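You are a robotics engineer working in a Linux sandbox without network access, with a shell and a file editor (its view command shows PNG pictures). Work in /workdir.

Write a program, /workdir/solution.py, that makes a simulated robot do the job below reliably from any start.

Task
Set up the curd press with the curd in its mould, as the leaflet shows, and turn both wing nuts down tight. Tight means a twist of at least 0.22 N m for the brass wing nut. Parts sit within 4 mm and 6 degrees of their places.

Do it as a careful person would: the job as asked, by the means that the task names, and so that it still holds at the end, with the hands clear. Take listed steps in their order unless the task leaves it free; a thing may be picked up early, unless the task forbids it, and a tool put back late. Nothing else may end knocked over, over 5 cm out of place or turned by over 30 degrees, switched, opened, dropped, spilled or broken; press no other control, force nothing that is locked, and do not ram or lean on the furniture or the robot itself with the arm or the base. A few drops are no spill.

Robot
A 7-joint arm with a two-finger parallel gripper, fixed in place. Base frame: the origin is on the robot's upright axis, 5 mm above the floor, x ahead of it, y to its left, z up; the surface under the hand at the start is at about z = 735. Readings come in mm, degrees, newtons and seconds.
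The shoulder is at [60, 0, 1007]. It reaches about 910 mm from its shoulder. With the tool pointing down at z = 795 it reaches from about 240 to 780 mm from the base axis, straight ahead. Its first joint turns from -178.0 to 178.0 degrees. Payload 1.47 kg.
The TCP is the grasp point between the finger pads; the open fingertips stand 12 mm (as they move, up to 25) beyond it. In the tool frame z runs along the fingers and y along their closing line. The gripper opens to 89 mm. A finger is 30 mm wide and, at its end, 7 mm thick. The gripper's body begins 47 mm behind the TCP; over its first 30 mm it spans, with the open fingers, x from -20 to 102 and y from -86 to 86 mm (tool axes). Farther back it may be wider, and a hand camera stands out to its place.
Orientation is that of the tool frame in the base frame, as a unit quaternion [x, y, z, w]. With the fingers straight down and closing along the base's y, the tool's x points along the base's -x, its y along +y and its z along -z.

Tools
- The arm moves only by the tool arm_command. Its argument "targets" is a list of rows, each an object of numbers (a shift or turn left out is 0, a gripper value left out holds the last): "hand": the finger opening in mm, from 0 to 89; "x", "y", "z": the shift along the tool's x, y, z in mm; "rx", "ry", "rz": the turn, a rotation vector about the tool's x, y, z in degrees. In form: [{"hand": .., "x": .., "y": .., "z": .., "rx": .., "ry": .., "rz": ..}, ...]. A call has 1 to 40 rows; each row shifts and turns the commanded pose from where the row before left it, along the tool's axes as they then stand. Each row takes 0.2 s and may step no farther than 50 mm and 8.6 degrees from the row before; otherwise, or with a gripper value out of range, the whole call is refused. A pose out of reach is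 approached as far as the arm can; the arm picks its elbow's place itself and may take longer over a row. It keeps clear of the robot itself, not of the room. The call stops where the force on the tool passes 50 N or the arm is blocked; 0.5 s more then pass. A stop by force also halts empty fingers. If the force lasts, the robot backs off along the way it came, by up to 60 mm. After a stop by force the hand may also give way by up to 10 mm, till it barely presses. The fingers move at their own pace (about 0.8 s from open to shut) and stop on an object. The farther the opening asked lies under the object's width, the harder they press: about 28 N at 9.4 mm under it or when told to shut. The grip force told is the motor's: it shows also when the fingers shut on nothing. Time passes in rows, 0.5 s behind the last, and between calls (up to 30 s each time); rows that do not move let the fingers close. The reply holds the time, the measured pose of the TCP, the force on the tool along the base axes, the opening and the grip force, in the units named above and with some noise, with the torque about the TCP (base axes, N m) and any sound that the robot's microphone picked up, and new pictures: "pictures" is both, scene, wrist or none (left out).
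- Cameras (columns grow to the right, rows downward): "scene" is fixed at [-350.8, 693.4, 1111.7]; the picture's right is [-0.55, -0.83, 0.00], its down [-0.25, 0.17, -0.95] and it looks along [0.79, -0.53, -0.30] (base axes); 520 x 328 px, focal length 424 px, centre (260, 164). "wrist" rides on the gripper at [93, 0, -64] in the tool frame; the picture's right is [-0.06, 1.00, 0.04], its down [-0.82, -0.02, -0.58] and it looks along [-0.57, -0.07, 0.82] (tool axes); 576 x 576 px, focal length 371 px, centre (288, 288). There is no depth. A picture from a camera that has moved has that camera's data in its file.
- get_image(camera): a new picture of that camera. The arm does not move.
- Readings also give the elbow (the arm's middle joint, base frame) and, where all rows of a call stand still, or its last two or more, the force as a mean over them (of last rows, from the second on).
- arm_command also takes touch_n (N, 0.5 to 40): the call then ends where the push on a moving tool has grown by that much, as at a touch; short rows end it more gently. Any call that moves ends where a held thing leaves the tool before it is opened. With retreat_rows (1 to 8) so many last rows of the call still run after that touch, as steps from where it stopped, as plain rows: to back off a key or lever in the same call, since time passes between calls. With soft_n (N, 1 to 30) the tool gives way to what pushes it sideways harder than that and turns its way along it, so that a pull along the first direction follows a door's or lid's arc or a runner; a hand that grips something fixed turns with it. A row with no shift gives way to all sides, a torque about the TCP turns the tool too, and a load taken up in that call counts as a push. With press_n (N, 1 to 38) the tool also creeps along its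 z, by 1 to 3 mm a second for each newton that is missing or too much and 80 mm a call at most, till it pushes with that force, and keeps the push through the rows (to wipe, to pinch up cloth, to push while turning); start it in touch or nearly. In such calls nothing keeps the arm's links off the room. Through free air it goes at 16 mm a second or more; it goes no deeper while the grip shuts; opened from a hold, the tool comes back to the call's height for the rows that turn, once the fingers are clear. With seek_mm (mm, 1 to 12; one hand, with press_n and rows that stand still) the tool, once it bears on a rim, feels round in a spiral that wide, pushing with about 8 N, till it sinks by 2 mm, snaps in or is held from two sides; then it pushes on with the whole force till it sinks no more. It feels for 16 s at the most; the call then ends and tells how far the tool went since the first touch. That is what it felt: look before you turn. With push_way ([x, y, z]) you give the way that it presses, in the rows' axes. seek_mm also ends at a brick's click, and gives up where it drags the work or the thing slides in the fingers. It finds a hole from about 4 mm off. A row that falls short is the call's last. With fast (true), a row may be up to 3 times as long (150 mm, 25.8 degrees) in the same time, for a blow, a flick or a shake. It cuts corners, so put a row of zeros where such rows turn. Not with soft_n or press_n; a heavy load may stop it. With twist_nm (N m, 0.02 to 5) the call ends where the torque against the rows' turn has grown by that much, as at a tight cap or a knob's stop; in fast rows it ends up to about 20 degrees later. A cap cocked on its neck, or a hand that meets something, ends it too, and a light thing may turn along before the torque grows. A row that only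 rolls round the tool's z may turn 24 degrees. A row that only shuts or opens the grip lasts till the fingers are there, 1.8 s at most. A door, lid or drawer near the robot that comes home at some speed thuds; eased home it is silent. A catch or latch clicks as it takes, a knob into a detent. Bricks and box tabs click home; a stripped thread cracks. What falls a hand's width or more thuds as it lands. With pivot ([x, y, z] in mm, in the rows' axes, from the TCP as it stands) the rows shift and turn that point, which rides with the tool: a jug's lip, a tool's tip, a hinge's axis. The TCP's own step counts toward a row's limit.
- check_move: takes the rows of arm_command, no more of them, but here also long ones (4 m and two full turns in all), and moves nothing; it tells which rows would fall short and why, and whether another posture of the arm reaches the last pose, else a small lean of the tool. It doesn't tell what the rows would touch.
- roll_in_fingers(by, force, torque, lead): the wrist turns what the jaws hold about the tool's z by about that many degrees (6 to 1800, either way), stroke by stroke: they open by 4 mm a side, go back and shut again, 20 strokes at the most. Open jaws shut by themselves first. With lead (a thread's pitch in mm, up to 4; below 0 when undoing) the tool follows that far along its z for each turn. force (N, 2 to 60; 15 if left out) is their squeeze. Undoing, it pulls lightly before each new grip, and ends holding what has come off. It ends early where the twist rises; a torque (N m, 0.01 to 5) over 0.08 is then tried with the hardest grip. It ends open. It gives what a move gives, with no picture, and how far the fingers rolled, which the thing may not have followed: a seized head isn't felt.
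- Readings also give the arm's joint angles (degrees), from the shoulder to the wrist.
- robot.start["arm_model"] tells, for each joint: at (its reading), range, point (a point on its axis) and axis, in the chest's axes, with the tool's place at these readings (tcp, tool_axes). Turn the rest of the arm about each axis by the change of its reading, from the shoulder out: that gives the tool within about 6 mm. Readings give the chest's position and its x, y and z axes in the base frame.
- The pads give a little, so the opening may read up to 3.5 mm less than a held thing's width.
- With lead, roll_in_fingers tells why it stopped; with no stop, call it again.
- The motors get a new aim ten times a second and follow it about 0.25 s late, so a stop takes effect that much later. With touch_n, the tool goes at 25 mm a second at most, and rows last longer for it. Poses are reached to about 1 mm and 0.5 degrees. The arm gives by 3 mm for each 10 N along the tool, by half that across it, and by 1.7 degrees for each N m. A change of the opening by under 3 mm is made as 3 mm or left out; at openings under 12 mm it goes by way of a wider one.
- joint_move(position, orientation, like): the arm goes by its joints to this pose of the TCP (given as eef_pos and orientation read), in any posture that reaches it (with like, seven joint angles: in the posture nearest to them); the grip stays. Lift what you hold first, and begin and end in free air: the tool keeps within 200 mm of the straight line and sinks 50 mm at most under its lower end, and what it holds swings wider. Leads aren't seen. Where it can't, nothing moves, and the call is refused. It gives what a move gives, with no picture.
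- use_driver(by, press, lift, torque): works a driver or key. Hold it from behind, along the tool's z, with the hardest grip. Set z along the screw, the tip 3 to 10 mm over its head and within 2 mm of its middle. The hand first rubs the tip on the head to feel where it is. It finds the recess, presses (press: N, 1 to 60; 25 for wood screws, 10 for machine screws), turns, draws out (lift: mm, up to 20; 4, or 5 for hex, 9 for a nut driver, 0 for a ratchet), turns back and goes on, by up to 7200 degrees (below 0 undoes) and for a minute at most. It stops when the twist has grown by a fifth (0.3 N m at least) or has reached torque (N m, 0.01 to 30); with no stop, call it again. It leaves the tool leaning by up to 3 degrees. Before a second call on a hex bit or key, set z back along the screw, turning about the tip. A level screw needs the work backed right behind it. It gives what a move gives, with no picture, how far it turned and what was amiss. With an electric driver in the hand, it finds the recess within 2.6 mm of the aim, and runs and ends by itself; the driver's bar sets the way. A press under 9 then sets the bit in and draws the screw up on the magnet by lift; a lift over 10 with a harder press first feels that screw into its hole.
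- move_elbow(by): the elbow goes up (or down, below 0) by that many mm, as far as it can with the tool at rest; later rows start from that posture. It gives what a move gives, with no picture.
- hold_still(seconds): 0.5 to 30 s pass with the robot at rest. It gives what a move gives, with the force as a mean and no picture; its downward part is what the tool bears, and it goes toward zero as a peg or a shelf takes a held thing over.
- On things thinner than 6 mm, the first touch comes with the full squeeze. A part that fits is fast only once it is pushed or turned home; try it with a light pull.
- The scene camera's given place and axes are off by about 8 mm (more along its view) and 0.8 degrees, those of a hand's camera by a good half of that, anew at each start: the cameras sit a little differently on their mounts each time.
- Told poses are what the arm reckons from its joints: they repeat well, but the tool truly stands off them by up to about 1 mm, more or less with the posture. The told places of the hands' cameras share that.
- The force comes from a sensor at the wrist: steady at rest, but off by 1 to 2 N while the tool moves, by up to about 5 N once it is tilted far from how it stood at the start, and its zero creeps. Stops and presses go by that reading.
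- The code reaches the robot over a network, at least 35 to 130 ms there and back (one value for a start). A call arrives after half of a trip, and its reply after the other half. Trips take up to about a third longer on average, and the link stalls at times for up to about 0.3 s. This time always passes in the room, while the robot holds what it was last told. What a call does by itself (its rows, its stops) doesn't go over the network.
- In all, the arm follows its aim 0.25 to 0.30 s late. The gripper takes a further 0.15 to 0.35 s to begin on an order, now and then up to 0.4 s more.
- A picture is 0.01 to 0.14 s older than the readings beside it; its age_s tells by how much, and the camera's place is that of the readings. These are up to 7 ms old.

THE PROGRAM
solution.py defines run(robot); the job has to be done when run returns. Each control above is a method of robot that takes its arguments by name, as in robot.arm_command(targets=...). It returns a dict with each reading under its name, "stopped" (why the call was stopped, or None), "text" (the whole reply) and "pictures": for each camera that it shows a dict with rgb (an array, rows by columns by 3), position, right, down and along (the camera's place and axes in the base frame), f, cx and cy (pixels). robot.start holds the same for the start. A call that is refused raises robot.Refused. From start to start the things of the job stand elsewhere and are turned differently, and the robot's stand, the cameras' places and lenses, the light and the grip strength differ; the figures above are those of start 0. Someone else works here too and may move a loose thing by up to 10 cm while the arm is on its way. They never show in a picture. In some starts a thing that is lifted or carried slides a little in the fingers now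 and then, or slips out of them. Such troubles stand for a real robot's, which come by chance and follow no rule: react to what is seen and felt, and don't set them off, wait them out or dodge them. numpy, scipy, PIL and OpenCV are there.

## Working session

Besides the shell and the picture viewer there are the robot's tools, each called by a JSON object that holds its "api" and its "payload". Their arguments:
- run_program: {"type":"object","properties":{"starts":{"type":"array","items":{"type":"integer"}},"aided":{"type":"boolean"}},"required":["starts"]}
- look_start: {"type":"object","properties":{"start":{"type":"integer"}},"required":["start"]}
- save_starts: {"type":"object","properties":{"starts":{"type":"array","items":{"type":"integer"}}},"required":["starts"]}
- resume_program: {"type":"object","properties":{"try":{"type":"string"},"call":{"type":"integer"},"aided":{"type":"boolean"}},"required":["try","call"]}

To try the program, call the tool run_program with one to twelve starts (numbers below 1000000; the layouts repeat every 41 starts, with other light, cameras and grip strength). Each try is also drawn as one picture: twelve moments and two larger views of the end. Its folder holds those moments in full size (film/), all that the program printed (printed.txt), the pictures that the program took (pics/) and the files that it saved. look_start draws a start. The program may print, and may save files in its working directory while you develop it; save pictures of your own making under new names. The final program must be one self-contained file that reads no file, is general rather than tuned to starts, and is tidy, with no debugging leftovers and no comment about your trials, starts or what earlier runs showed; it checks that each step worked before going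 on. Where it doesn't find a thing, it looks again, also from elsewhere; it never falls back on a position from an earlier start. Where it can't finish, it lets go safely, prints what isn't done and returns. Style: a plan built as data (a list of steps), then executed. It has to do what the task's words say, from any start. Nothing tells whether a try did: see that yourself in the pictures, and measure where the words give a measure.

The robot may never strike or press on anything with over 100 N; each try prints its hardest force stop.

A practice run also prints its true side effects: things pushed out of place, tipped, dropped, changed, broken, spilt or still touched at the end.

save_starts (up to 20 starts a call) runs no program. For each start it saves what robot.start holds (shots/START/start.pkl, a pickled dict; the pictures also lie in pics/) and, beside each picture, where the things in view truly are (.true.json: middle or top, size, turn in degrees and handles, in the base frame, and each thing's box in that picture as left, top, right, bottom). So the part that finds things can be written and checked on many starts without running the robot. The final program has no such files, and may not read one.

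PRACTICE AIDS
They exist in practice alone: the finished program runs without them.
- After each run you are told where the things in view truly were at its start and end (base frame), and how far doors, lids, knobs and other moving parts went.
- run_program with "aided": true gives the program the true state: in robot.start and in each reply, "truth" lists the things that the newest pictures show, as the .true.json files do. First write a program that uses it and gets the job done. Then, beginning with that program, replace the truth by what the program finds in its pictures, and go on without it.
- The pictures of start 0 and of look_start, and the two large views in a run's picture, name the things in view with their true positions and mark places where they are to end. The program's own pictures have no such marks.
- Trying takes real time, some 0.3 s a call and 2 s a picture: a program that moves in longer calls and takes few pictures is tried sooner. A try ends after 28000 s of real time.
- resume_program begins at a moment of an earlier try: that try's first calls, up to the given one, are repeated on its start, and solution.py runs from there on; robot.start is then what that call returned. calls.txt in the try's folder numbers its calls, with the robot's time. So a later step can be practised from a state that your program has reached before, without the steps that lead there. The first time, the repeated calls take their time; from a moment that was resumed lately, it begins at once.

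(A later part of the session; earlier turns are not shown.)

```bash
cd /workdir && ls && wc -l src/*.py && cat src/8_job.py
```

```text
bak
dev
log.txt
notes.pkl
pics
runs
shots
solution.py
src
start0
tools
  110 src/1_geometry.py
   92 src/2_kit.py
  344 src/3_vision.py
  309 src/4_scene.py
  138 src/5_arm.py
  265 src/6_planning.py
  246 src/7_handling.py
  368 src/8_job.py
 1872 total
# ---------------------------------------------------------------- the job

TIGHT = 0.45  # N m, with a margin over what the task asks
BEARING = 0.12  # N m; a nut that runs free takes less
FREE_RUN = 1400  # so far a nut turns for certain before it meets its spacer
SLIDE = 15.0  # so far a part may have slid down in the fingers
WIDE_SEARCH = (32, 32, 24, 24, 16, 16, 8, 4)
ATTEMPTS = 12


@dataclass(frozen=True)
class Seat:
    """Where a part goes, in the base's frame and at nominal size."""
    shape: Shape
    height: float
    entry: float  # how far over its seat it meets what guides it
    x: float = 0.0
    guide: Shape = BASE  # the part that centres it
    play: float = 0.8  # how far it may be aimed off that part's middle
    tolerance: float = 3.0  # how far off it may be seen to sit


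@dataclass
class Thread:
    """How the hand turns a nut: in strokes of half a turn, all from the same heading."""
    start: np.ndarray  # the tool at the start of a stroke, in the base's frame
    rolled: float = 0.0  # how far this stroke has got
    turned: float = 0.0  # in all
    bears: bool = False  # the nut was last felt to bear on its spacer


class Job(Handler):
    """The steps of the plan. Each one raises Trouble unless it is seen or felt to have worked."""

    def __init__(self, robot):
        super().__init__(robot)
        self.attempt = 0  # how often the present step has failed
        self.threads = {}  # by seat

    # finding the work

    def survey(self):
        arm, scene = self.arm, self.scene
        scene.base, scene.loose = None, []
        self.rise(max(0, scene.level + 350 - arm.tool[2, 3]))
        views = self.sweep(self.attempt)
        scene.learn_tint(views)
        scene.find_table(views)
        scene.base = self.spot_base(views)
        near = self.circle_base()
        points = calibrate(scene.camera, views + near)
        scene.refine(scene.base, views + near, [20, 20, 20, 0, 0, 10, 10], reaches=WIDE_SEARCH)
        scene.refine(scene.base, near, [5, 5, 5, 0, 0, 2, 2])
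        note(self, f"base {scene.match(scene.base, near)}", scene.base)
        if scene.match(scene.base, near) < 0.5:
            raise Trouble("the press base is not to be seen")
        scene.table[2, 3] = scene.base.foot
        scene.find_table(views)
        scene.find_furniture(views + near, points)
        scene.take_stock(views + near)
        scene.find_bare_places(views + near)
        self.feel_table()

    def spot_base(self, views):
        bases = self.scene.candidates(BASE, 0, views, [view.clear for view in views])
        if not bases:
            raise Trouble("the press base is not to be seen")
        return bases[0]

    def feel_table(self):
        self.arm.fingers(20)
        space = self.space()
        places = free_places(self.linkage, self.scene, 20, self.scene.base.middle)
        if not places:
            raise Trouble("no bare place is to be seen on the table")
        point = places[self.attempt % len(places)][0] + tip_reach(20) * UP
        poses = [shift(*point) @ hand_pose(heading) for heading in range(0, 360, 30)]
        pose = max(poses, key=lambda pose: space.descent(pose, HOVER)[0])
        self.travel(raised(pose, HOVER))
        left = 8 + self.lower(raised(pose, 8))
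        if left < 10:
            left = self.lower(pose, 8, 0.5, force=2.5)
        note(self, f"table felt {left:.2f} level {self.scene.level:.2f} loose {len(self.scene.loose)}")
        self.rise(HOVER)
        if abs(left) > 4:
            raise Trouble("the table isn't felt where it was seen")
        self.scene.table[2, 3] += left

    def check_press(self, view):
        load = [apply(view.tool, solid) for solid in self.held.solids] if self.held else []
        if self.scene.has_moved(self.scene.base, view, 8, load):
            raise Trouble("the press isn't where it was")

    def relocate_press(self):
        """Measure the press anew; look for it all over if it has gone from its place."""
        scene, base = self.scene, self.scene.base
        self.arm.fingers(89)
        for lost in (False, True):
            if lost:
                scene.move_press(self.spot_base(self.sweep(self.attempt)).pose)
            views, pose = self.circle_base(), base.pose
            for reaches in (WIDE_SEARCH, (4, 2, 2)):
                pose, _ = fit(BASE, pose, base.scale, views, scene.masks(views, base),
                              [20, 20, 0, 0, 0, 10, 0], reaches=reaches)
            if (agreement(BASE, pose, base.scale, views, scene.masks(views, base)) or 0) > 0.45:
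                scene.move_press(pose)
                note(self, "base", scene.base)
                return
        raise Trouble("the press base is not to be seen")

    # putting the press together

    def seat_pose(self, seat, play=np.inf):
        """The pose of a seat, or the nearest to it within some play of the part that guides."""
        pose = self.scene.base.pose @ shift(*np.array([seat.x, 0, seat.height]) * self.scene.scale)
        for thing in self.scene.fitted:
            if thing.shape is seat.guide:
                off = pose[:2, 3] - thing.pose[:2, 3]
                pose[:2, 3] = thing.pose[:2, 3] + unit(off) * min(norm(off), play)
        return pose

    def mount(self, seat):
        """Put a part on its seat. If it left the fingers over there, see first how it fell."""
        shape, pose = seat.shape, self.seat_pose(seat, seat.play)
        if shape in self.last_seen and norm((self.last_seen[shape] - origin(pose))[:2]) < 20:
            self.last_seen.pop(shape)
            thing = Thing(shape, pose, self.scene.scale)
        else:
            thing = self.deliver(seat)
        if shape is NUT:
            self.feel_for_nut(seat)
        else:
            self.inspect(seat, thing)
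        self.scene.fitted.append(thing)

    def deliver(self, seat):
        arm, scene, shape = self.arm, self.scene, seat.shape
        self.fetch(shape)
        height, room = (ROD_TOP - seat.height) * scene.scale + 25, self.grasp.grip.room * 0.7
        pose = best_delivery(self.linkage, scene, self.held, self.seat_pose(seat, seat.play),
                             height, arm.gap + room, 180 * (shape is NUT))
        thing = Thing(shape, pose @ self.held.pose, scene.scale)
        if shape is NUT:
            self.threads[seat] = Thread(inverse(scene.base.pose) @ pose)
        view = self.look_from(raised(pose, height))
        note(self, "over seat")
        self.check_press(view)
        self.bring_home(seat, pose)
        if shape is NUT:  # the rod is where it was felt
            self.threads[seat].start[:2, 3] = (inverse(scene.base.pose) @ arm.tool)[:2, 3]
        self.let_go(room)
        self.rise(max(height, 50))
        return thing

    def bring_home(self, seat, pose):
        """Lower the held part into what guides it, feeling for the way in where it catches."""
        arm, shape, entry = self.arm, seat.shape, seat.entry * self.scene.scale
        gate = raised(pose, entry + SLIDE)
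        if self.lower(gate) > 3:
            raise Trouble(f"the {shape.name} met something on its way down")
        arm.settle(gate)
        note(self, "gate")
        if shape is CURD:  # the fingers don't fit into the mould: it slides the rest of the way
            pose = raised(pose, entry + 3 - self.held.pose[2, 3] + tip_reach(arm.gap))
        left = self.lower(pose, 0 if shape in (CURD, SPACER) else 6, 1.5, 3)
        if left > 7 and shape is not CURD:
            note(self, f"caught {left:.1f}")
            arm.command([STILL] * 5, press_n=5, seek_mm=3)
            self.check_hold()
            left = arm.tool[2, 3] - pose[2, 3]
        note(self, f"left {left:.1f}")
        lowest = -10 if shape is SPACER else -4  # a spacer may tip the bar
        if not lowest < left < (8 if shape is NUT else SLIDE):
            raise Trouble(f"the {shape.name} didn't come to rest on its seat")

    def inspect(self, seat, thing):
        """See from two sides that a part is on its seat. If it is off, it is to be taken again."""
        scene, shape = self.scene, thing.shape
        self.arm.fingers(89)
        scene.loose.append(thing)
        views = []
        for _ in range(2):
            views += map(self.look_from, self.opposite(thing.middle, self.arm.tool))
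        scene.refine(thing, views, [3, 3, 1, 0, 0, 10 * bool(shape.period), 0])
        off = norm((origin(thing.pose) - origin(self.seat_pose(seat))) * (1, 1, 0.5))
        note(self, f"fitted off {off:.1f} match {scene.match(thing, views)}", thing)
        if shape is CURD:  # its outline is hidden, but an empty mould is dark inside
            seen = np.median([scene.top_light(thing, view, (0.2, 0.5)) for view in views]) > -0.68
        else:
            seen = scene.match(thing, views) > 0.28
        if seen and off > seat.tolerance + min(0.4 * self.attempt, 2):
            raise Trouble(f"the {shape.name} sits off its seat")
        scene.loose.remove(thing)
        if not seen:
            raise Trouble(f"the {shape.name} isn't seen on its seat")

    def feel_for_nut(self, seat):
        if seat not in self.threads:
            raise Trouble("the wing nut isn't on its rod")
        self.take_nut(self.threads[seat])
        self.leave_nut(self.threads[seat])

    # turning the nuts

    def stroke_pose(self, thread, more=0.0):
        """The tool on the nut's hub, when it has turned by so much more."""
        sunk = min(thread.turned + more, 8.5 * 360) / 360 * THREAD_PITCH * self.scene.scale
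        return self.scene.base.pose @ thread.start @ shift(z=sunk) @ turn(z=thread.rolled + more)

    def open_past_wings(self):
        self.arm.fingers(WING_TIPS.width * self.scene.scale + 12)

    def shut_on_hub(self, thread):
        """Grip the nut. If it has turned by itself and its wings lie across, turn after it."""
        arm, hub = self.arm, HUB.width * self.scene.scale
        for _ in range(3):
            arm.settle(self.stroke_pose(thread))
            arm.fingers(0)
            if hub - 3.5 < arm.gap < hub + 8:
                return
            across = arm.gap > hub
            self.open_past_wings()
            if not across:
                break
            note(self, "wings across")
            thread.rolled = (thread.rolled - 60) % 180
        raise Trouble("the fingers didn't shut on the wing nut's hub")

    def take_nut(self, thread):
        self.open_past_wings()
        self.travel(raised(self.stroke_pose(thread), 50))
        if self.lower(self.stroke_pose(thread)) > 3:
            raise Trouble("the fingers didn't get round the wing nut")
        self.shut_on_hub(thread)

    def ease_off(self, thread):
        """Open the fingers. If they bore on the wings, the next grip is taken short of them."""
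        thread.rolled -= 8 * (self.arm.twist > 0.2)
        self.open_past_wings()

    def leave_nut(self, thread):
        self.ease_off(thread)
        self.rise(50)

    def turn_nut(self, thread, angle, step, **options):
        rolled = self.arm.roll(angle, origin(self.stroke_pose(thread, angle)), step, **options)
        thread.rolled, thread.turned = thread.rolled + rolled, thread.turned + rolled

    def stroke(self, thread, angle, step, twist):
        """Turn on by an angle at most, with a new grip if due. True if the twist was reached."""
        arm = self.arm
        if thread.rolled > 175:
            self.ease_off(thread)
            thread.rolled -= 180
            arm.roll(-180, origin(self.stroke_pose(thread)), 20)
            self.shut_on_hub(thread)
        self.turn_nut(thread, min(angle, 180 - thread.rolled, 36 * step), step,
                      twist_nm=float(np.clip(twist - arm.twist, 0.1, twist)))
        return "torque" in (arm.stopped or "")

    def withstands(self, thread, twist):
        """Whether the nut, urged on by single degrees, bears this twist with the arm at rest."""
        for _ in range(8):
            self.turn_nut(thread, 0.8, 1)
            if self.arm.twist > twist:
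                return True
        return False

    def turn_down(self, thread, goal):
        """Turn a nut till it has made the goal in all, very slowly wherever it bears.

        True if it got tight before that.
        """
        arm, tight = self.arm, TIGHT - 0.012 * self.attempt
        self.take_nut(thread)
        firm = False
        for _ in range(80):
            left, free = goal - thread.turned, thread.turned < FREE_RUN
            if firm or left < 5:
                note(self, f"{'tight' if firm else 'run'} {thread.turned:.0f} {arm.twist}")
                self.leave_nut(thread)
                return firm
            if thread.bears:
                reached = self.stroke(thread, left, 0.5, tight)
                firm = reached and self.withstands(thread, tight - 0.03)
            else:
                reached = self.stroke(thread, left, 15 if free else 3, BEARING) and not free
            thread.bears = reached or arm.twist > BEARING
            if arm.twist > 2 * BEARING and not firm:  # the press itself may be what turns
                self.check_press(arm.look())
        raise Trouble("the wing nut doesn't run down its thread")

    def run_down(self, seat, turns):
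        """Spin a nut most of the way down. On its own it would only tip the bar."""
        thread = self.threads[seat]
        if self.turn_down(thread, 360 * turns) and thread.turned < FREE_RUN:
            raise Trouble("the wing nut jams on its thread")

    def tighten(self):
        """Give the nuts a turn each by turns, till both are tight and the first one still is."""
        firm = []
        for thread in list(self.threads.values()) * 10:
            firm.append(self.turn_down(thread, thread.turned + 360))
            if firm[-3:] == [True] * 3:
                return
        raise Trouble("a wing nut turns without getting tight")

    def withdraw(self):
        self.come_clear()
        self.arm.fingers(89)

    def recover(self):
        if self.grasp:
            self.scene.missed.append(self.grasp.pose)
        self.come_clear()
        if self.scene.places is not None:
            self.relocate_press()


FIRST_NUT, SECOND_NUT = (Seat(NUT, THREAD_START, 11, x) for x in (-ROD_X, ROD_X))
PLAN = [
    ("look the table over", Job.survey),
    ("put the drip dish in the ring", Job.mount, Seat(DISH, 40, 6, tolerance=2.5)),
    ("stand the mould in the dish", Job.mount, Seat(MOULD, 44, 6, 0, DISH, play=2, tolerance=2)),
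    ("put the curd in the mould", Job.mount, Seat(CURD, 48, 62, guide=MOULD, tolerance=15)),
    ("lay the follower on the curd", Job.mount, Seat(FOLLOWER, 90, 20, guide=MOULD)),
    ("set the pusher block over the knob", Job.mount, Seat(BLOCK, 102, 26, guide=FOLLOWER)),
    ("slide the bar over the rods", Job.mount, Seat(BAR, 148, 55)),
    ("put on the first spacer", Job.mount, Seat(SPACER, 166.5, 36.5, -ROD_X, tolerance=6)),
    ("put on the second spacer", Job.mount, Seat(SPACER, 166.5, 36.5, ROD_X, tolerance=6)),
    ("put on the first wing nut", Job.mount, FIRST_NUT),
    ("run the first wing nut down", Job.run_down, FIRST_NUT, 5.0),
    ("put on the second wing nut", Job.mount, SECOND_NUT),
    ("run the second wing nut down", Job.run_down, SECOND_NUT, 5.5),
    ("tighten both wing nuts evenly", Job.tighten),
    ("take the hand away", Job.withdraw),
]
RETREAT = [
    ("set down what is held", Job.come_clear),
    ("lay down what is still held", Job.lay_down),
    ("take the hand away", Job.withdraw),
]


def carry_out(job, attempts, text, action, *arguments):
    """Do one step, trying again where it fails. True if it got done."""
    senseless_picture = (ValueError, IndexError, cv2.error)
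    for job.attempt in range(attempts):
        try:
            if job.attempt:
                job.recover()
            note(job, "== " + text)
            action(job, *arguments)
            return True
        except (Trouble, job.arm.robot.Refused, *senseless_picture) as failure:
            print(f"{text}: {failure}")
    return False


def run(robot):
    job = Job(robot)
    for number, step in enumerate(PLAN):
        if not carry_out(job, ATTEMPTS, *step):
            for way_out in RETREAT:
                carry_out(job, 1, *way_out)
            print("Not done:", "; ".join(text for text, *_ in PLAN[number:]))
            return
    print("The press is set up and both wing nuts are tight.")
```

```bash
cd /workdir && cat src/7_handling.py
```

```text
# ---------------------------------------------------------------- handling

TOUCH = 4.0  # N


class Handler:
    """Looks for things, picks them up and sets them down."""

    def __init__(self, robot):
        camera = Camera()
        self.arm, self.linkage, self.scene = Arm(robot, camera), Linkage(robot.start), Scene(camera)
        self.held = None  # the thing in the fingers, with its pose in the tool frame
        self.grasp = self.lay = self.hold = None  # how it was taken, where it lay, the gap
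        self.last_seen = {}  # for each shape, where one went missing

    def space(self):
        return Space(self.linkage, self.scene, self.arm.gap, self.held.solids if self.held else ())

    # moving

    def travel(self, goal):
        """Go to a pose in free air, clear of all that is known."""
        way = self.space().route(self.arm.tool, self.arm.joints, goal)
        for start, end in zip(way, way[1:]):
            pitch = (end - start)[1::2].sum()  # long swings are made in parts
            parts = 1 + int(max(abs(pitch) / 45, abs(end - start)[0] / 70))
            for joints in np.linspace(start, end, parts + 1)[1:]:
                pose = goal if np.allclose(joints, way[-1]) else self.linkage.forward(joints)[0]
                self.insist(lambda: self.swing(pose, joints))

    def swing(self, pose, joints):
        """Go to a posture by the joints or, where that is refused, by rows along the same way."""
        try:
            return self.arm.swing(pose, joints)
        except self.arm.robot.Refused:
            way = [self.linkage.forward(between)[0]
                   for between in np.linspace(self.arm.joints, joints, 5)[1:-1]]
            return all(map(self.arm.move, way + [pose]))

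    def insist(self, motion):
        """Make a motion through free air, going on after a stop for which there is no cause."""
        for _ in range(4):
            done = motion()
            self.check_hold()
            if done:
                return
            if norm(self.arm.force) > 15:
                break
        raise Trouble(f"the arm was stopped: {self.arm.stopped}")

    def rise(self, height, way=UP):
        goal = raised(self.arm.tool, height, way)
        self.insist(lambda: self.arm.move(goal, 15))

    def lower(self, pose, beyond=0.0, step=3.0, force=TOUCH):
        """Go down to a pose, or beyond, till something is touched. Gives the height still left."""
        self.arm.move(raised(pose, -beyond), step, touch_n=force)
        self.check_hold()
        return self.arm.tool[2, 3] - pose[2, 3]

    # looking

    def look_from(self, pose):
        self.travel(pose)
        return self.arm.look()

    def viewpoints(self, point, distance):
        """Poses within reach, from different sides, at which the camera faces a point."""
        space, bearing, poses = self.space(), self.linkage.bearing(point), []
        for roll in (0, 120, -120, 60, -60):
            for farther, lean in itertools.product((0, 70, 140, 210), (0, 20 if not roll else -15)):
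                turned = hand_pose(bearing + roll, lean)
                aim = apply(turned @ self.arm.mount, np.array([0, -0.15, 1]) * (distance + farther))
                joints = self.linkage.posture(shift(*point - aim) @ turned)
                if joints is not None and space.clearance(joints) > 25:
                    poses.append(shift(*point - aim) @ turned)
                    break
        return poses

    def opposite(self, point, pose):
        """A list with the viewpoint, if any, that faces a point most unlike the given pose."""
        sight = (pose @ self.arm.mount)[:3, 2]
        return sorted(self.viewpoints(point, 220),
                      key=lambda other: (other @ self.arm.mount)[:3, 2] @ sight)[:1]

    def sweep(self, variant):
        """Pictures from high up of everything within reach, each variant from other places."""
        offset, distance = ((0, 450), (8, 490), (-6, 560))[variant % 3]
        bearings = np.linspace(-42, 96, 7) + offset
        if self.linkage.bearing(origin(self.arm.tool)) > bearings.mean():
            bearings = bearings[::-1]
        middle = np.r_[self.linkage.points[0, :2], self.scene.level + 385]
        return [self.look_from(shift(*middle + distance * direction(bearing))
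                               @ hand_pose(bearing, 40)) for bearing in bearings]

    def circle_base(self):
        """Pictures of the base from all round, with the wrist alone turning."""
        middle = origin(self.scene.base.pose)
        over = self.space().over(shift(*middle) @ hand_pose(self.linkage.bearing(middle)), 300)
        if over is None:
            raise Trouble("the press base is out of reach")
        return [self.look_from(over @ turn(z=-roll)) for roll in range(-150, 151, 60)]

    def search(self, shape):
        """Look for a missing part: on the press and near where it was, then ever farther afield."""
        scene = self.scene
        near = np.r_[self.last_seen.get(shape, scene.base.middle)[:2], scene.level]
        self.arm.fingers(89)
        over_press = self.circle_base()
        for look in (lambda: [self.look_from(pose) for pose in self.viewpoints(near, 350)[:3]],
                     lambda: self.sweep(1), lambda: self.sweep(2)):
            scene.take_stock(over_press + look(), anywhere=True)
            if any(thing.shape is shape for thing in scene.loose):
                return
        raise Trouble(f"the {shape.name} is nowhere to be seen")

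    # picking up

    def choose(self, shape):
        """The loose part of this shape that is best to take, and its grasp."""
        if sum(thing.shape is shape for thing in self.scene.things) < LOOSE_PARTS.count(shape):
            self.search(shape)
        things = [thing for thing in self.scene.loose if thing.shape is shape]
        options = [(thing, best_grasp(self.linkage, self.scene, thing)) for thing in things]
        options = [(thing, grasp) for thing, grasp in options if grasp]
        if not options:
            self.doubt(things[0], "the fingers have no way to it")
        return min(options, key=lambda option: option[1].cost)

    def doubt(self, thing, reason):
        """Forget a loose thing, so that it is looked for anew."""
        note(self, "doubt", thing)
        self.scene.loose.remove(thing)
        self.scene.doubted.append(thing)
        self.last_seen[thing.shape] = thing.middle
        raise Trouble(f"the {thing.shape.name} wasn't taken: {reason}")

    def close_in(self, shape):
        """Choose a part and a grasp, and come over it. Gives it and how plainly it is seen."""
        thing, self.grasp = self.choose(shape)
        self.arm.fingers(self.grasp.opening)
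        hover = self.grasp.hover
        views = [self.look_from(pose) for pose in self.opposite(thing.middle, hover) + [hover]]
        if not self.scene.track(thing, views):
            self.doubt(thing, "it isn't where it was")
        note(self, "tracked", thing)
        self.grasp = best_grasp(self.linkage, self.scene, thing)
        if not self.grasp:
            self.doubt(thing, "the fingers have no way to it")
        self.travel(self.grasp.hover)
        if abs(self.arm.gap - self.grasp.opening) > 3:
            self.arm.fingers(self.grasp.opening)
        return thing, self.scene.presence(thing, views[-1])

    def shut_gently(self, width):
        """Shut on something soft from close by, till the fingers just hold it."""
        for under in (-1.5, 4.3):
            self.arm.fingers(width - under)
        if self.arm.mean_squeeze() < 1:
            self.arm.fingers(width - 7.3)

    def pick(self, shape):
        thing, presence = self.close_in(shape)
        arm, grasp = self.arm, self.grasp
        left = self.lower(grasp.pose)
        if left < 5:
            arm.settle(raised(grasp.pose, left + 2 if arm.stopped else 0), pictures="wrist")
        if (left >= 5 or self.scene.presence(thing, arm.view) < 0.35 * presence
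                or self.scene.has_moved(thing, arm.view, 5)):
            self.rise(HOVER - left, grasp.way)
            self.doubt(thing, "the fingers didn't get round it")
        width = grasp.grip.width * thing.scale
        if shape is CURD:
            self.shut_gently(width)
        else:
            arm.fingers(width - grasp.grip.slack - 12)
        if not -grasp.grip.slack - 3.5 < arm.gap - width < 3.5:
            arm.fingers(grasp.opening)
            self.rise(HOVER, grasp.way)
            self.doubt(thing, "the fingers didn't shut on its width")
        off = origin(inverse(arm.tool) @ grasp.pose) * (1, 0, 1)  # the fingers have centred it
        self.held = Thing(shape, shift(*off) @ inverse(grasp.pose) @ thing.pose, thing.scale)
        self.scene.loose.remove(thing)
        thing.settle([self.scene.level], 90 * round(tilt(thing.pose) / 90))
        self.lay, self.hold = thing.pose, arm.gap
        note(self, "gripped")
        self.rise(HOVER, grasp.way)

    def check_hold(self):
        arm = self.arm
        if self.held and (arm.gap < self.hold - 3
                          or arm.squeeze < 0.5 and arm.mean_squeeze() < 0.4):
            shape = self.held.shape
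            self.last_seen[shape], self.held = apply(self.arm.tool, self.held.middle), None
            raise Trouble(f"the {shape.name} slipped out of the fingers")

    # setting down

    def let_go(self, room):
        self.held = None
        self.arm.fingers(self.arm.gap + room)

    def set_down(self):
        """Put the held thing on a free place, where it can be taken better."""
        arm, scene, held = self.arm, self.scene, self.held
        for _ in range(4):
            thing = best_rest(self.linkage, scene, held, self.lay, self.grasp.opening)
            pose = thing.pose @ inverse(held.pose)
            self.travel(raised(pose, HOVER))
            note(self, "over rest")
            left = 8 + self.lower(raised(pose, 8))
            if left < 20:
                break
            scene.bareness = np.minimum(scene.bareness, norm(scene.places - thing.middle) - 60)
            self.rise(HOVER + 20 - left)
        else:
            raise Trouble(f"there is no room to set the {held.shape.name} down")
        if left < 10:
            self.lower(pose, 8, 1, force=2.5)
        self.let_go(self.grasp.opening - arm.gap)
        scene.loose.append(thing)
        self.rise(HOVER)

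    def lay_down(self):
        """Lower what is held onto whatever is under it, and let go there."""
        if self.held:
            self.lower(self.arm.tool, beyond=self.arm.tool[2, 3] - self.scene.level)
            self.let_go(15)

    def fetch(self, shape):
        """Get a part squarely into the fingers, by way of free places where it lies awkwardly."""
        for _ in range(7):
            self.pick(shape)
            if self.grasp.square:
                return
            self.set_down()
        raise Trouble(f"the {shape.name} won't stand upright")

    def come_clear(self):
        """Lift the hand off the work, and set down whatever it holds."""
        arm, scene = self.arm, self.scene
        if not self.held and arm.squeeze > 0.5:
            arm.fingers(arm.gap + 15)
        self.rise(max(scene.level + ROD_TOP * scene.scale + 80 - arm.tool[2, 3], 0))
        if self.held:
            self.set_down()
```

```bash
cd /workdir && cat src/4_scene.py; cat dev/drop.py
```

```text
# ---------------------------------------------------------------- the scene

@dataclass(eq=False)
class Thing:
    shape: Shape
    pose: np.ndarray
    scale: float

    @property
    def solids(self):
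        return [apply(self.pose, solid * self.scale) for solid in self.shape.solids]

    @property
    def points(self):
        return apply(self.pose, self.shape.points * self.scale)

    @property
    def middle(self):
        points = self.shape.points
        return apply(self.pose, (points.min(axis=0) + points.max(axis=0)) / 2 * self.scale)

    @property
    def foot(self):
        return self.points[:, 2].min()

    def settle(self, levels, rest):
        """Tip it till its axis stands at this angle, and put it on the nearest of the levels."""
        hinge, middle = np.cross(UP, self.pose[:3, 2]) + 1e-6 * self.pose[:3, 0], self.middle
        self.pose = turn(*unit(hinge) * (rest - tilt(self.pose))) @ self.pose
        if lies(self.pose) and not self.shape.period:  # a round thing is rolled till its y is level
            self.pose = self.pose @ turn(z=azimuth(self.pose[2]))
        self.pose = shift(*middle - self.middle) @ self.pose
        self.pose = raised(self.pose, min(np.subtract(levels, self.foot), key=abs))


def panel(corner, across, up, spacing=20):
    """Points that fill a parallelogram."""
    steps = [np.linspace(0, 1, int(norm(side) / spacing) + 2) for side in (across, up)]
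    return corner + lattice(*steps, (0,))[:, :2] @ np.array([across, up])


class Scene:
    """Where things are, as far as the pictures have shown."""

    def __init__(self, camera):
        self.camera, camera.backdrop = camera, self.bare_base
        self.table = shift(300, 0, NOMINAL_TABLE_Z)  # its middle; x points away from the robot
        self.base = None
        self.loose, self.fitted = [], []
        self.doubted, self.missed = [], []  # things that weren't taken, and tool poses that failed
        self.leaflet, self.furniture = [], np.zeros((0, 3))
        self.places = self.bareness = None

    @property
    def level(self):
        return self.table[2, 3]

    @property
    def scale(self):
        return self.base.scale if self.base else 1.0

    @property
    def things(self):
        return [self.base] + self.fitted + self.loose if self.base else []

    def learn_tint(self, views):
        """The table is the greenest large surface within reach."""
        grid = level_grid(shift(z=self.level), 800, 800, 10)
        in_reach = abs(norm(grid[..., :2]) - 600) < 200
        tones = np.vstack([sample(view.tones, view.project(grid))
                           [in_reach & (sample(view.clear, view.project(grid)) > 0.99)]
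                           for view in views])
        tones = tones[tones[:, 2] > np.median(tones[:, 2]) - 0.7]
        redness = tones[:, 0] + 0.3 * tones[:, 1]
        greenest = tones[redness < np.percentile(redness, 15)]
        self.camera.table_tone = commonest(tones, np.median(greenest, axis=0))

    def find_table(self, views):
        grid = level_grid(shift(300, 0, self.level), 1100, 1300, 10)
        shown = evidence(views, "table", grid, [view.clear for view in views])
        shown *= np.interp(norm(grid[..., :2]), (750, 1150), (1, 0.2))  # a wall may look alike
        attitudes = [turn(z=yaw) for yaw in np.arange(0, 180, 1.5)]
        places = likeliest_places(TABLE.solids, attitudes, shown, grid, 1)
        if not places:
            raise Trouble("the table is not to be seen")
        self.table = places[0] @ turn(z=0 if places[0][:2, 0] @ places[0][:2, 3] > 0 else 180)

    def find_furniture(self, views, points):
        """Mark the wall, the counter on the right and the leaflet as things to keep off."""
        back_right = apply(self.table, (290, -540, 0))
        panels = [panel(back_right, 1080 * self.table[:3, 1], 400 * UP, 30),
                  panel(back_right, -700 * self.table[:3, 0], 185 * UP)]
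        local = apply(inverse(self.table), points)
        points = points[(abs(local - (0, 0, 175)) < (280, 530, 125)).all(axis=1)]
        if len(points) >= 20:
            corner, across, slope = self.find_leaflet(views, points)
            panels.append(panel(corner, across, slope, 15))
            self.leaflet = [panel(corner, across, slope, 1000)]
            for share, end in itertools.product(np.linspace(0.1, 1, 10), (corner, corner + across)):
                panels.append(np.linspace(end + share * slope, end + share * slope * (1, 1, 0), 14))
        self.furniture = np.vstack(panels)

    def find_leaflet(self, views, points):
        """A lower corner and the two sides of the sloping sheet that most of the points lie on."""
        triples = np.random.default_rng(0).choice(points, (300, 3))
        normals = unit(np.cross(triples[:, 1] - triples[:, 0], triples[:, 2] - triples[:, 0]))
        near = abs(((points - triples[:, :1]) * normals[:, None]).sum(2)) < 4
        sheet = points[near[(near.sum(1) * norm(normals[:, :2]).round()).argmax()]]
        middle = sheet.mean(axis=0)
        normal = np.linalg.svd(sheet - middle, full_matrices=False)[2][2]
        across = unit(np.cross(UP, normal))
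        slope = np.cross(normal, across)
        middle -= slope * (middle[2] - self.level) / slope[2]
        ends = []
        for way in (-across, across):  # each end is where some view shows the table instead
            steps = np.percentile((sheet - middle) @ way, 97) + np.arange(0, 200, 4)
            grid = middle + steps[:, None, None] * way + np.arange(10, 60, 5)[:, None] * slope
            bare = np.max([evidence([view], "table", grid, [view.clear]).mean(1)
                           for view in views], axis=0) > 0.6
            ends.append(middle + way * steps[np.r_[bare[:-1], True].argmax()])
        return ends[0], ends[1] - ends[0], slope * LEAFLET_ASPECT * norm(ends[1] - ends[0])

    def find_bare_places(self, views):
        """Note how far each place on the table is from its edges and from unknown things."""
        grid = level_grid(self.table, 280, 530, 10)
        bare = evidence(views, "table", grid, self.masks(views), unseen=1) > 0.25
        bare = cv2.morphologyEx(np.uint8(bare), cv2.MORPH_CLOSE, np.ones((3, 3)))
        away = cv2.distanceTransform(np.pad(bare, 1), cv2.DIST_L2, 3)[1:-1, 1:-1]
        self.places, self.bareness = grid.reshape(-1, 3), 10 * away.ravel()

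    def obstacles(self, without=()):
        """Points on everything that stands on or by the table."""
        return np.vstack([self.furniture] + [
            apply(thing.pose, np.vstack(thing.shape.solids + thing.shape.skin) * thing.scale)
            for thing in self.things if thing not in without])

    def bare_base(self, view):
        """The mask of the press base, less what has been fitted on it."""
        fitted = [solid for thing in self.fitted for solid in thing.solids]
        return view.cover(self.base.solids, 1) * (1 - view.cover(fitted))

    def masks(self, views, thing=None):
        """For each view, 0 where a known thing hides this one (or, without one, anything)."""
        masks = []
        for view in views:
            solids = list(self.leaflet) if thing is None else []
            for other in self.things:
                if thing is None or other is not thing and self.in_front(other, thing, view):
                    solids += other.solids
            masks.append(view.clear * (1 - view.cover(solids, 2)))
        return masks

    @staticmethod
    def in_front(one, other, view):
        if abs(one.foot - other.foot) > 8 or norm((one.middle - other.middle)[:2]) < 15:
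            return one.foot > other.foot
        eye = origin(view.pose)
        return norm((one.middle - eye)[:2]) < norm((other.middle - eye)[:2])

    def match(self, thing, views, unseen=0.0):
        """How well the views show the thing at its pose, from 0 to 1."""
        share = agreement(thing.shape, thing.pose, thing.scale, views, self.masks(views, thing))
        return unseen if share is None else share

    def presence(self, thing, view):
        """The share of the thing's place in a view that has its colour; 1 if it is hidden."""
        cover = view.cover(thing.solids) * self.masks([view], thing)[0]
        return (np.sum(cover * view.likeness(thing.shape.colour)) + 50) / (np.sum(cover) + 50)

    def refine(self, thing, views, freedom, **options):
        thing.pose, thing.scale = fit(thing.shape, thing.pose, thing.scale, views,
                                      self.masks(views, thing), freedom, **options)

    def candidates(self, shape, rest, views, masks, perch=0):
        """The likeliest places for a part turned by rest: on the table, or so high on the press."""
        model = Thing(shape, turn(x=rest), self.scale)
        centred = shift(*-model.middle) @ model.pose
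        frame, *halves = (self.base.pose, *AROUND) if perch else (self.table, 285, 525)
        frame = raised(frame, perch * self.scale + model.middle[2] - model.foot)
        grid = level_grid(frame, *halves, 5 if shape is BASE else 2.5)
        yaws = np.arange(0, 360 if rest % 180 else shape.period or 1, 5 if shape.rims else 15)
        covered = 1 - evidence(views, "table", grid, masks, unseen=1)
        coloured = cv2.morphologyEx(evidence(views, shape.colour, grid, masks), cv2.MORPH_CLOSE,
                                    np.ones((19, 19) if shape is MOULD else (1, 1)))  # dark inside
        shown = np.float32(covered * coloured * (norm(grid[..., :2]) < 1060))
        places = likeliest_places([solid * self.scale for solid in shape.solids],
                                  [turn(z=yaw) @ centred for yaw in yaws], shown, grid, 3)
        return [Thing(shape, place, self.scale) for place in places]

    def on_table(self, shape, views):
        """Things of this shape that may lie on the table, each with how unusual it would be."""
        masks = self.masks(views)
        for rest in shape.rests:
            for rank, thing in enumerate(self.candidates(shape, rest, views, masks)):
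                if seen := [view for view in views if view.shows(thing.middle)]:
                    self.refine(thing, seen, [10, 10, 3, 0, 0, 10, 0], reaches=(10, 6, 3, 2))
                    yield thing, rank + (rest != shape.rests[0])

    def on_press(self, shape, views):
        """The same for things that may have fallen onto the press, where they can lie anyhow."""
        decoys = self.loose + [thing for thing in self.fitted if thing.shape in (shape, BLOCK, BAR)]
        solids = [solid for thing in decoys for solid in thing.solids]
        masks = [view.clear * (1 - view.cover(solids, 3)) for view in views]
        for perch, rest in itertools.product(PERCHES, {*shape.rests, 45}):
            for thing in self.candidates(shape, rest, views, masks, perch)[:2]:
                for reaches in ((20, 14, 10), (8, 4, 2)):
                    self.refine(thing, views, [6, 6, 6, 10, 10, 10, 0], reaches=reaches)
                over_base = (abs(apply(inverse(self.base.pose), thing.middle))[:2] < AROUND).all()
                if over_base and all(norm(thing.middle - other.middle) > 12 for other in decoys):
                    yield thing, 0

    def find(self, shape, views, anywhere):
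        """The thing of this shape, not yet known, that the views show best; or None."""
        best, best_merit = None, 0.35
        for source in (self.on_table, self.on_press):
            for thing, doubts in source(shape, views):
                seen = [view for view in views if view.shows(thing.middle)]
                doubts += 2 * (len(seen) < 2) + sum(
                    other.shape is shape and norm(other.middle - thing.middle) < 15
                    for other in self.doubted)
                merit = self.match(thing, seen) * 0.87 ** doubts
                if merit > best_merit:
                    best, best_merit = thing, merit
            if best_merit > 0.8 or not anywhere:
                break
        return best

    def take_stock(self, views, anywhere=False):
        """Forget the loose parts that the views show to be gone, and find the missing ones."""
        for thing in list(self.loose):
            if self.match(thing, views, unseen=1) < 0.3:
                self.loose.remove(thing)
        known = [thing.shape for thing in self.things]
        for shape in LOOSE_PARTS:
            if shape in known:
                known.remove(shape)
            elif thing := self.find(shape, views, anywhere):
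                self.loose.append(thing)

    def track(self, thing, views):
        """Measure a loose thing anew. False if the views don't show it about where it was."""
        levels = self.level + np.array([0, SLATE_TOP, BASE_TOP]) * self.scale
        levels = [thing.foot] if thing.foot > levels[-1] + 2.5 else levels
        known, middle, options = thing.pose, thing.middle, []
        for rest in sorted(thing.shape.rests, key=lambda rest: abs(rest - tilt(known))):
            toppled = rest and not lies(known)
            if toppled and options[0][0] > 0.6:
                break
            for yaw in range(0, 360, 40) if toppled else [0]:
                thing.pose = shift(*middle) @ turn(z=yaw) @ shift(*-middle) @ known
                for rise, reaches in ((3, (20, 14, 8, 4, 2)), (0, (4, 2, 2))):
                    thing.settle(levels, rest)
                    self.refine(thing, views, [6, 6, rise, 0, 0, 10, 0], reaches=reaches)
                unusual = rest != thing.shape.rests[0]
                options.append((self.match(thing, views) - 0.08 * unusual, thing.pose))
        merit, resting = max(options, key=lambda option: option[0])
        leaned = min(abs(rest - tilt(known)) for rest in (*thing.shape.rests, 180)) > 6
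        thing.pose = known if leaned else resting
        self.refine(thing, views, [6, 6, 3, 2, 2, 10, 0], reaches=(14, 8, 4, 2, 2))  # it may lean
        gain = self.match(thing, views) - merit - 0.1 * (thing.shape in (NUT, SPACER))
        if gain < 0.1 or norm(rotation_vector(thing.pose @ inverse(resting))[:2]) < 6:
            thing.pose = resting
        if thing.shape.hollow and not lies(thing.pose) and self.upside_down(thing, views[-1]):
            thing.settle(levels, 180)
        return (self.match(thing, views) > 0.32 and self.match(thing, views[-1:], unseen=1) > 0.2
                and not self.lacks_holes(thing, views[-1]))

    @staticmethod
    def lacks_holes(thing, view):
        """Whether a bar is light where its holes should be: it has shifted along its length."""
        contrasts = []
        for x in (-ROD_X, ROD_X) if thing.shape is BAR else ():
            across = lattice((x,), (0, -11, 11), (18,)) * thing.scale
            pixels = view.project(apply(thing.pose, across))
            if sample(view.clear, pixels).all():
                hole, *beside = sample(view.tones, pixels)[:, 2]
                contrasts.append(min(beside) - hole)
        return max(contrasts, default=1) < 0.25

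    @staticmethod
    def top_light(thing, view, rings):
        """How much brighter than the table a round thing's top is, at some shares of its radius."""
        radius, _, height = thing.shape.points.max(axis=0) * thing.scale
        face = apply(thing.pose, np.vstack([circle(radius * share, height) for share in rings]))
        return (sample(view.tones, view.project(face)) - view.table_tone)[:, 2]

    def upside_down(self, thing, view):
        """Whether a standing, hollow thing has the wrong end up. The open end is partly dark."""
        light = self.top_light(thing, view, (0.2, 0.4, 0.7, 0.85))
        return (np.ptp(np.percentile(light, (10, 90))) > 0.65) != (thing.shape.hollow == "top")

    def has_moved(self, thing, view, limit, hidden=()):
        """Whether one picture, less some solids in the way, shows a thing so far off its place."""
        masks = [self.masks([view], thing)[0] * (1 - view.cover(hidden, 5))]
        found, _ = fit(thing.shape, thing.pose, thing.scale, [view], masks, [4, 4, 0, 0, 0, 0, 0],
                       reaches=(24, 16, 8, 4))
        before, after = (agreement(thing.shape, pose, thing.scale, [view], masks) or 0
                         for pose in (thing.pose, found))
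        return (norm(origin(found) - origin(thing.pose)) > limit and before < max(after - 0.1, 0.2)
                or self.lacks_holes(thing, view))

    def move_press(self, pose):
        """The base stands at this pose now, with all that is on it."""
        pose = raised(pose, self.base.pose[2, 3] - pose[2, 3])
        if pose[:3, 0] @ self.base.pose[:3, 0] < 0:
            pose = pose @ turn(z=180)
        change = pose @ inverse(self.base.pose)
        for thing in [self.base] + self.fitted:
            thing.pose = change @ thing.pose
_fetch, _deliver = Job.fetch, Job.deliver
def _del(self, seat):
    self.seat = seat
    return _deliver(self, seat)
def _f(self, shape):
    _fetch(self, shape)
    if not hasattr(self, 'rng'):
        self.rng = np.random.default_rng(int(self.arm.robot.start['pictures']['wrist']['rgb'].astype(np.int64).sum())); self.tried = set()
    seat, S = self.seat, self.scene
    if seat in self.tried: return
    self.tried.add(seat)
    if self.rng.uniform() > 0.45: return
    height = (ROD_TOP - seat.height) * S.scale + 25
    pose = raised(best_delivery(self.linkage, S, self.held, self.seat_pose(seat, seat.play), height, self.arm.gap + 10), height + self.rng.uniform(0, 30))
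    off = self.rng.uniform(3, 110)
    pose = shift(*off * unit((origin(self.arm.tool) - origin(pose)) * (1, 1, 0))) @ pose
    self.travel(pose); self.arm.fingers(self.arm.gap + 8); print("DROP", shape.name, round(off)); self.check_hold()
Job.fetch, Job.deliver = _f, _del
```

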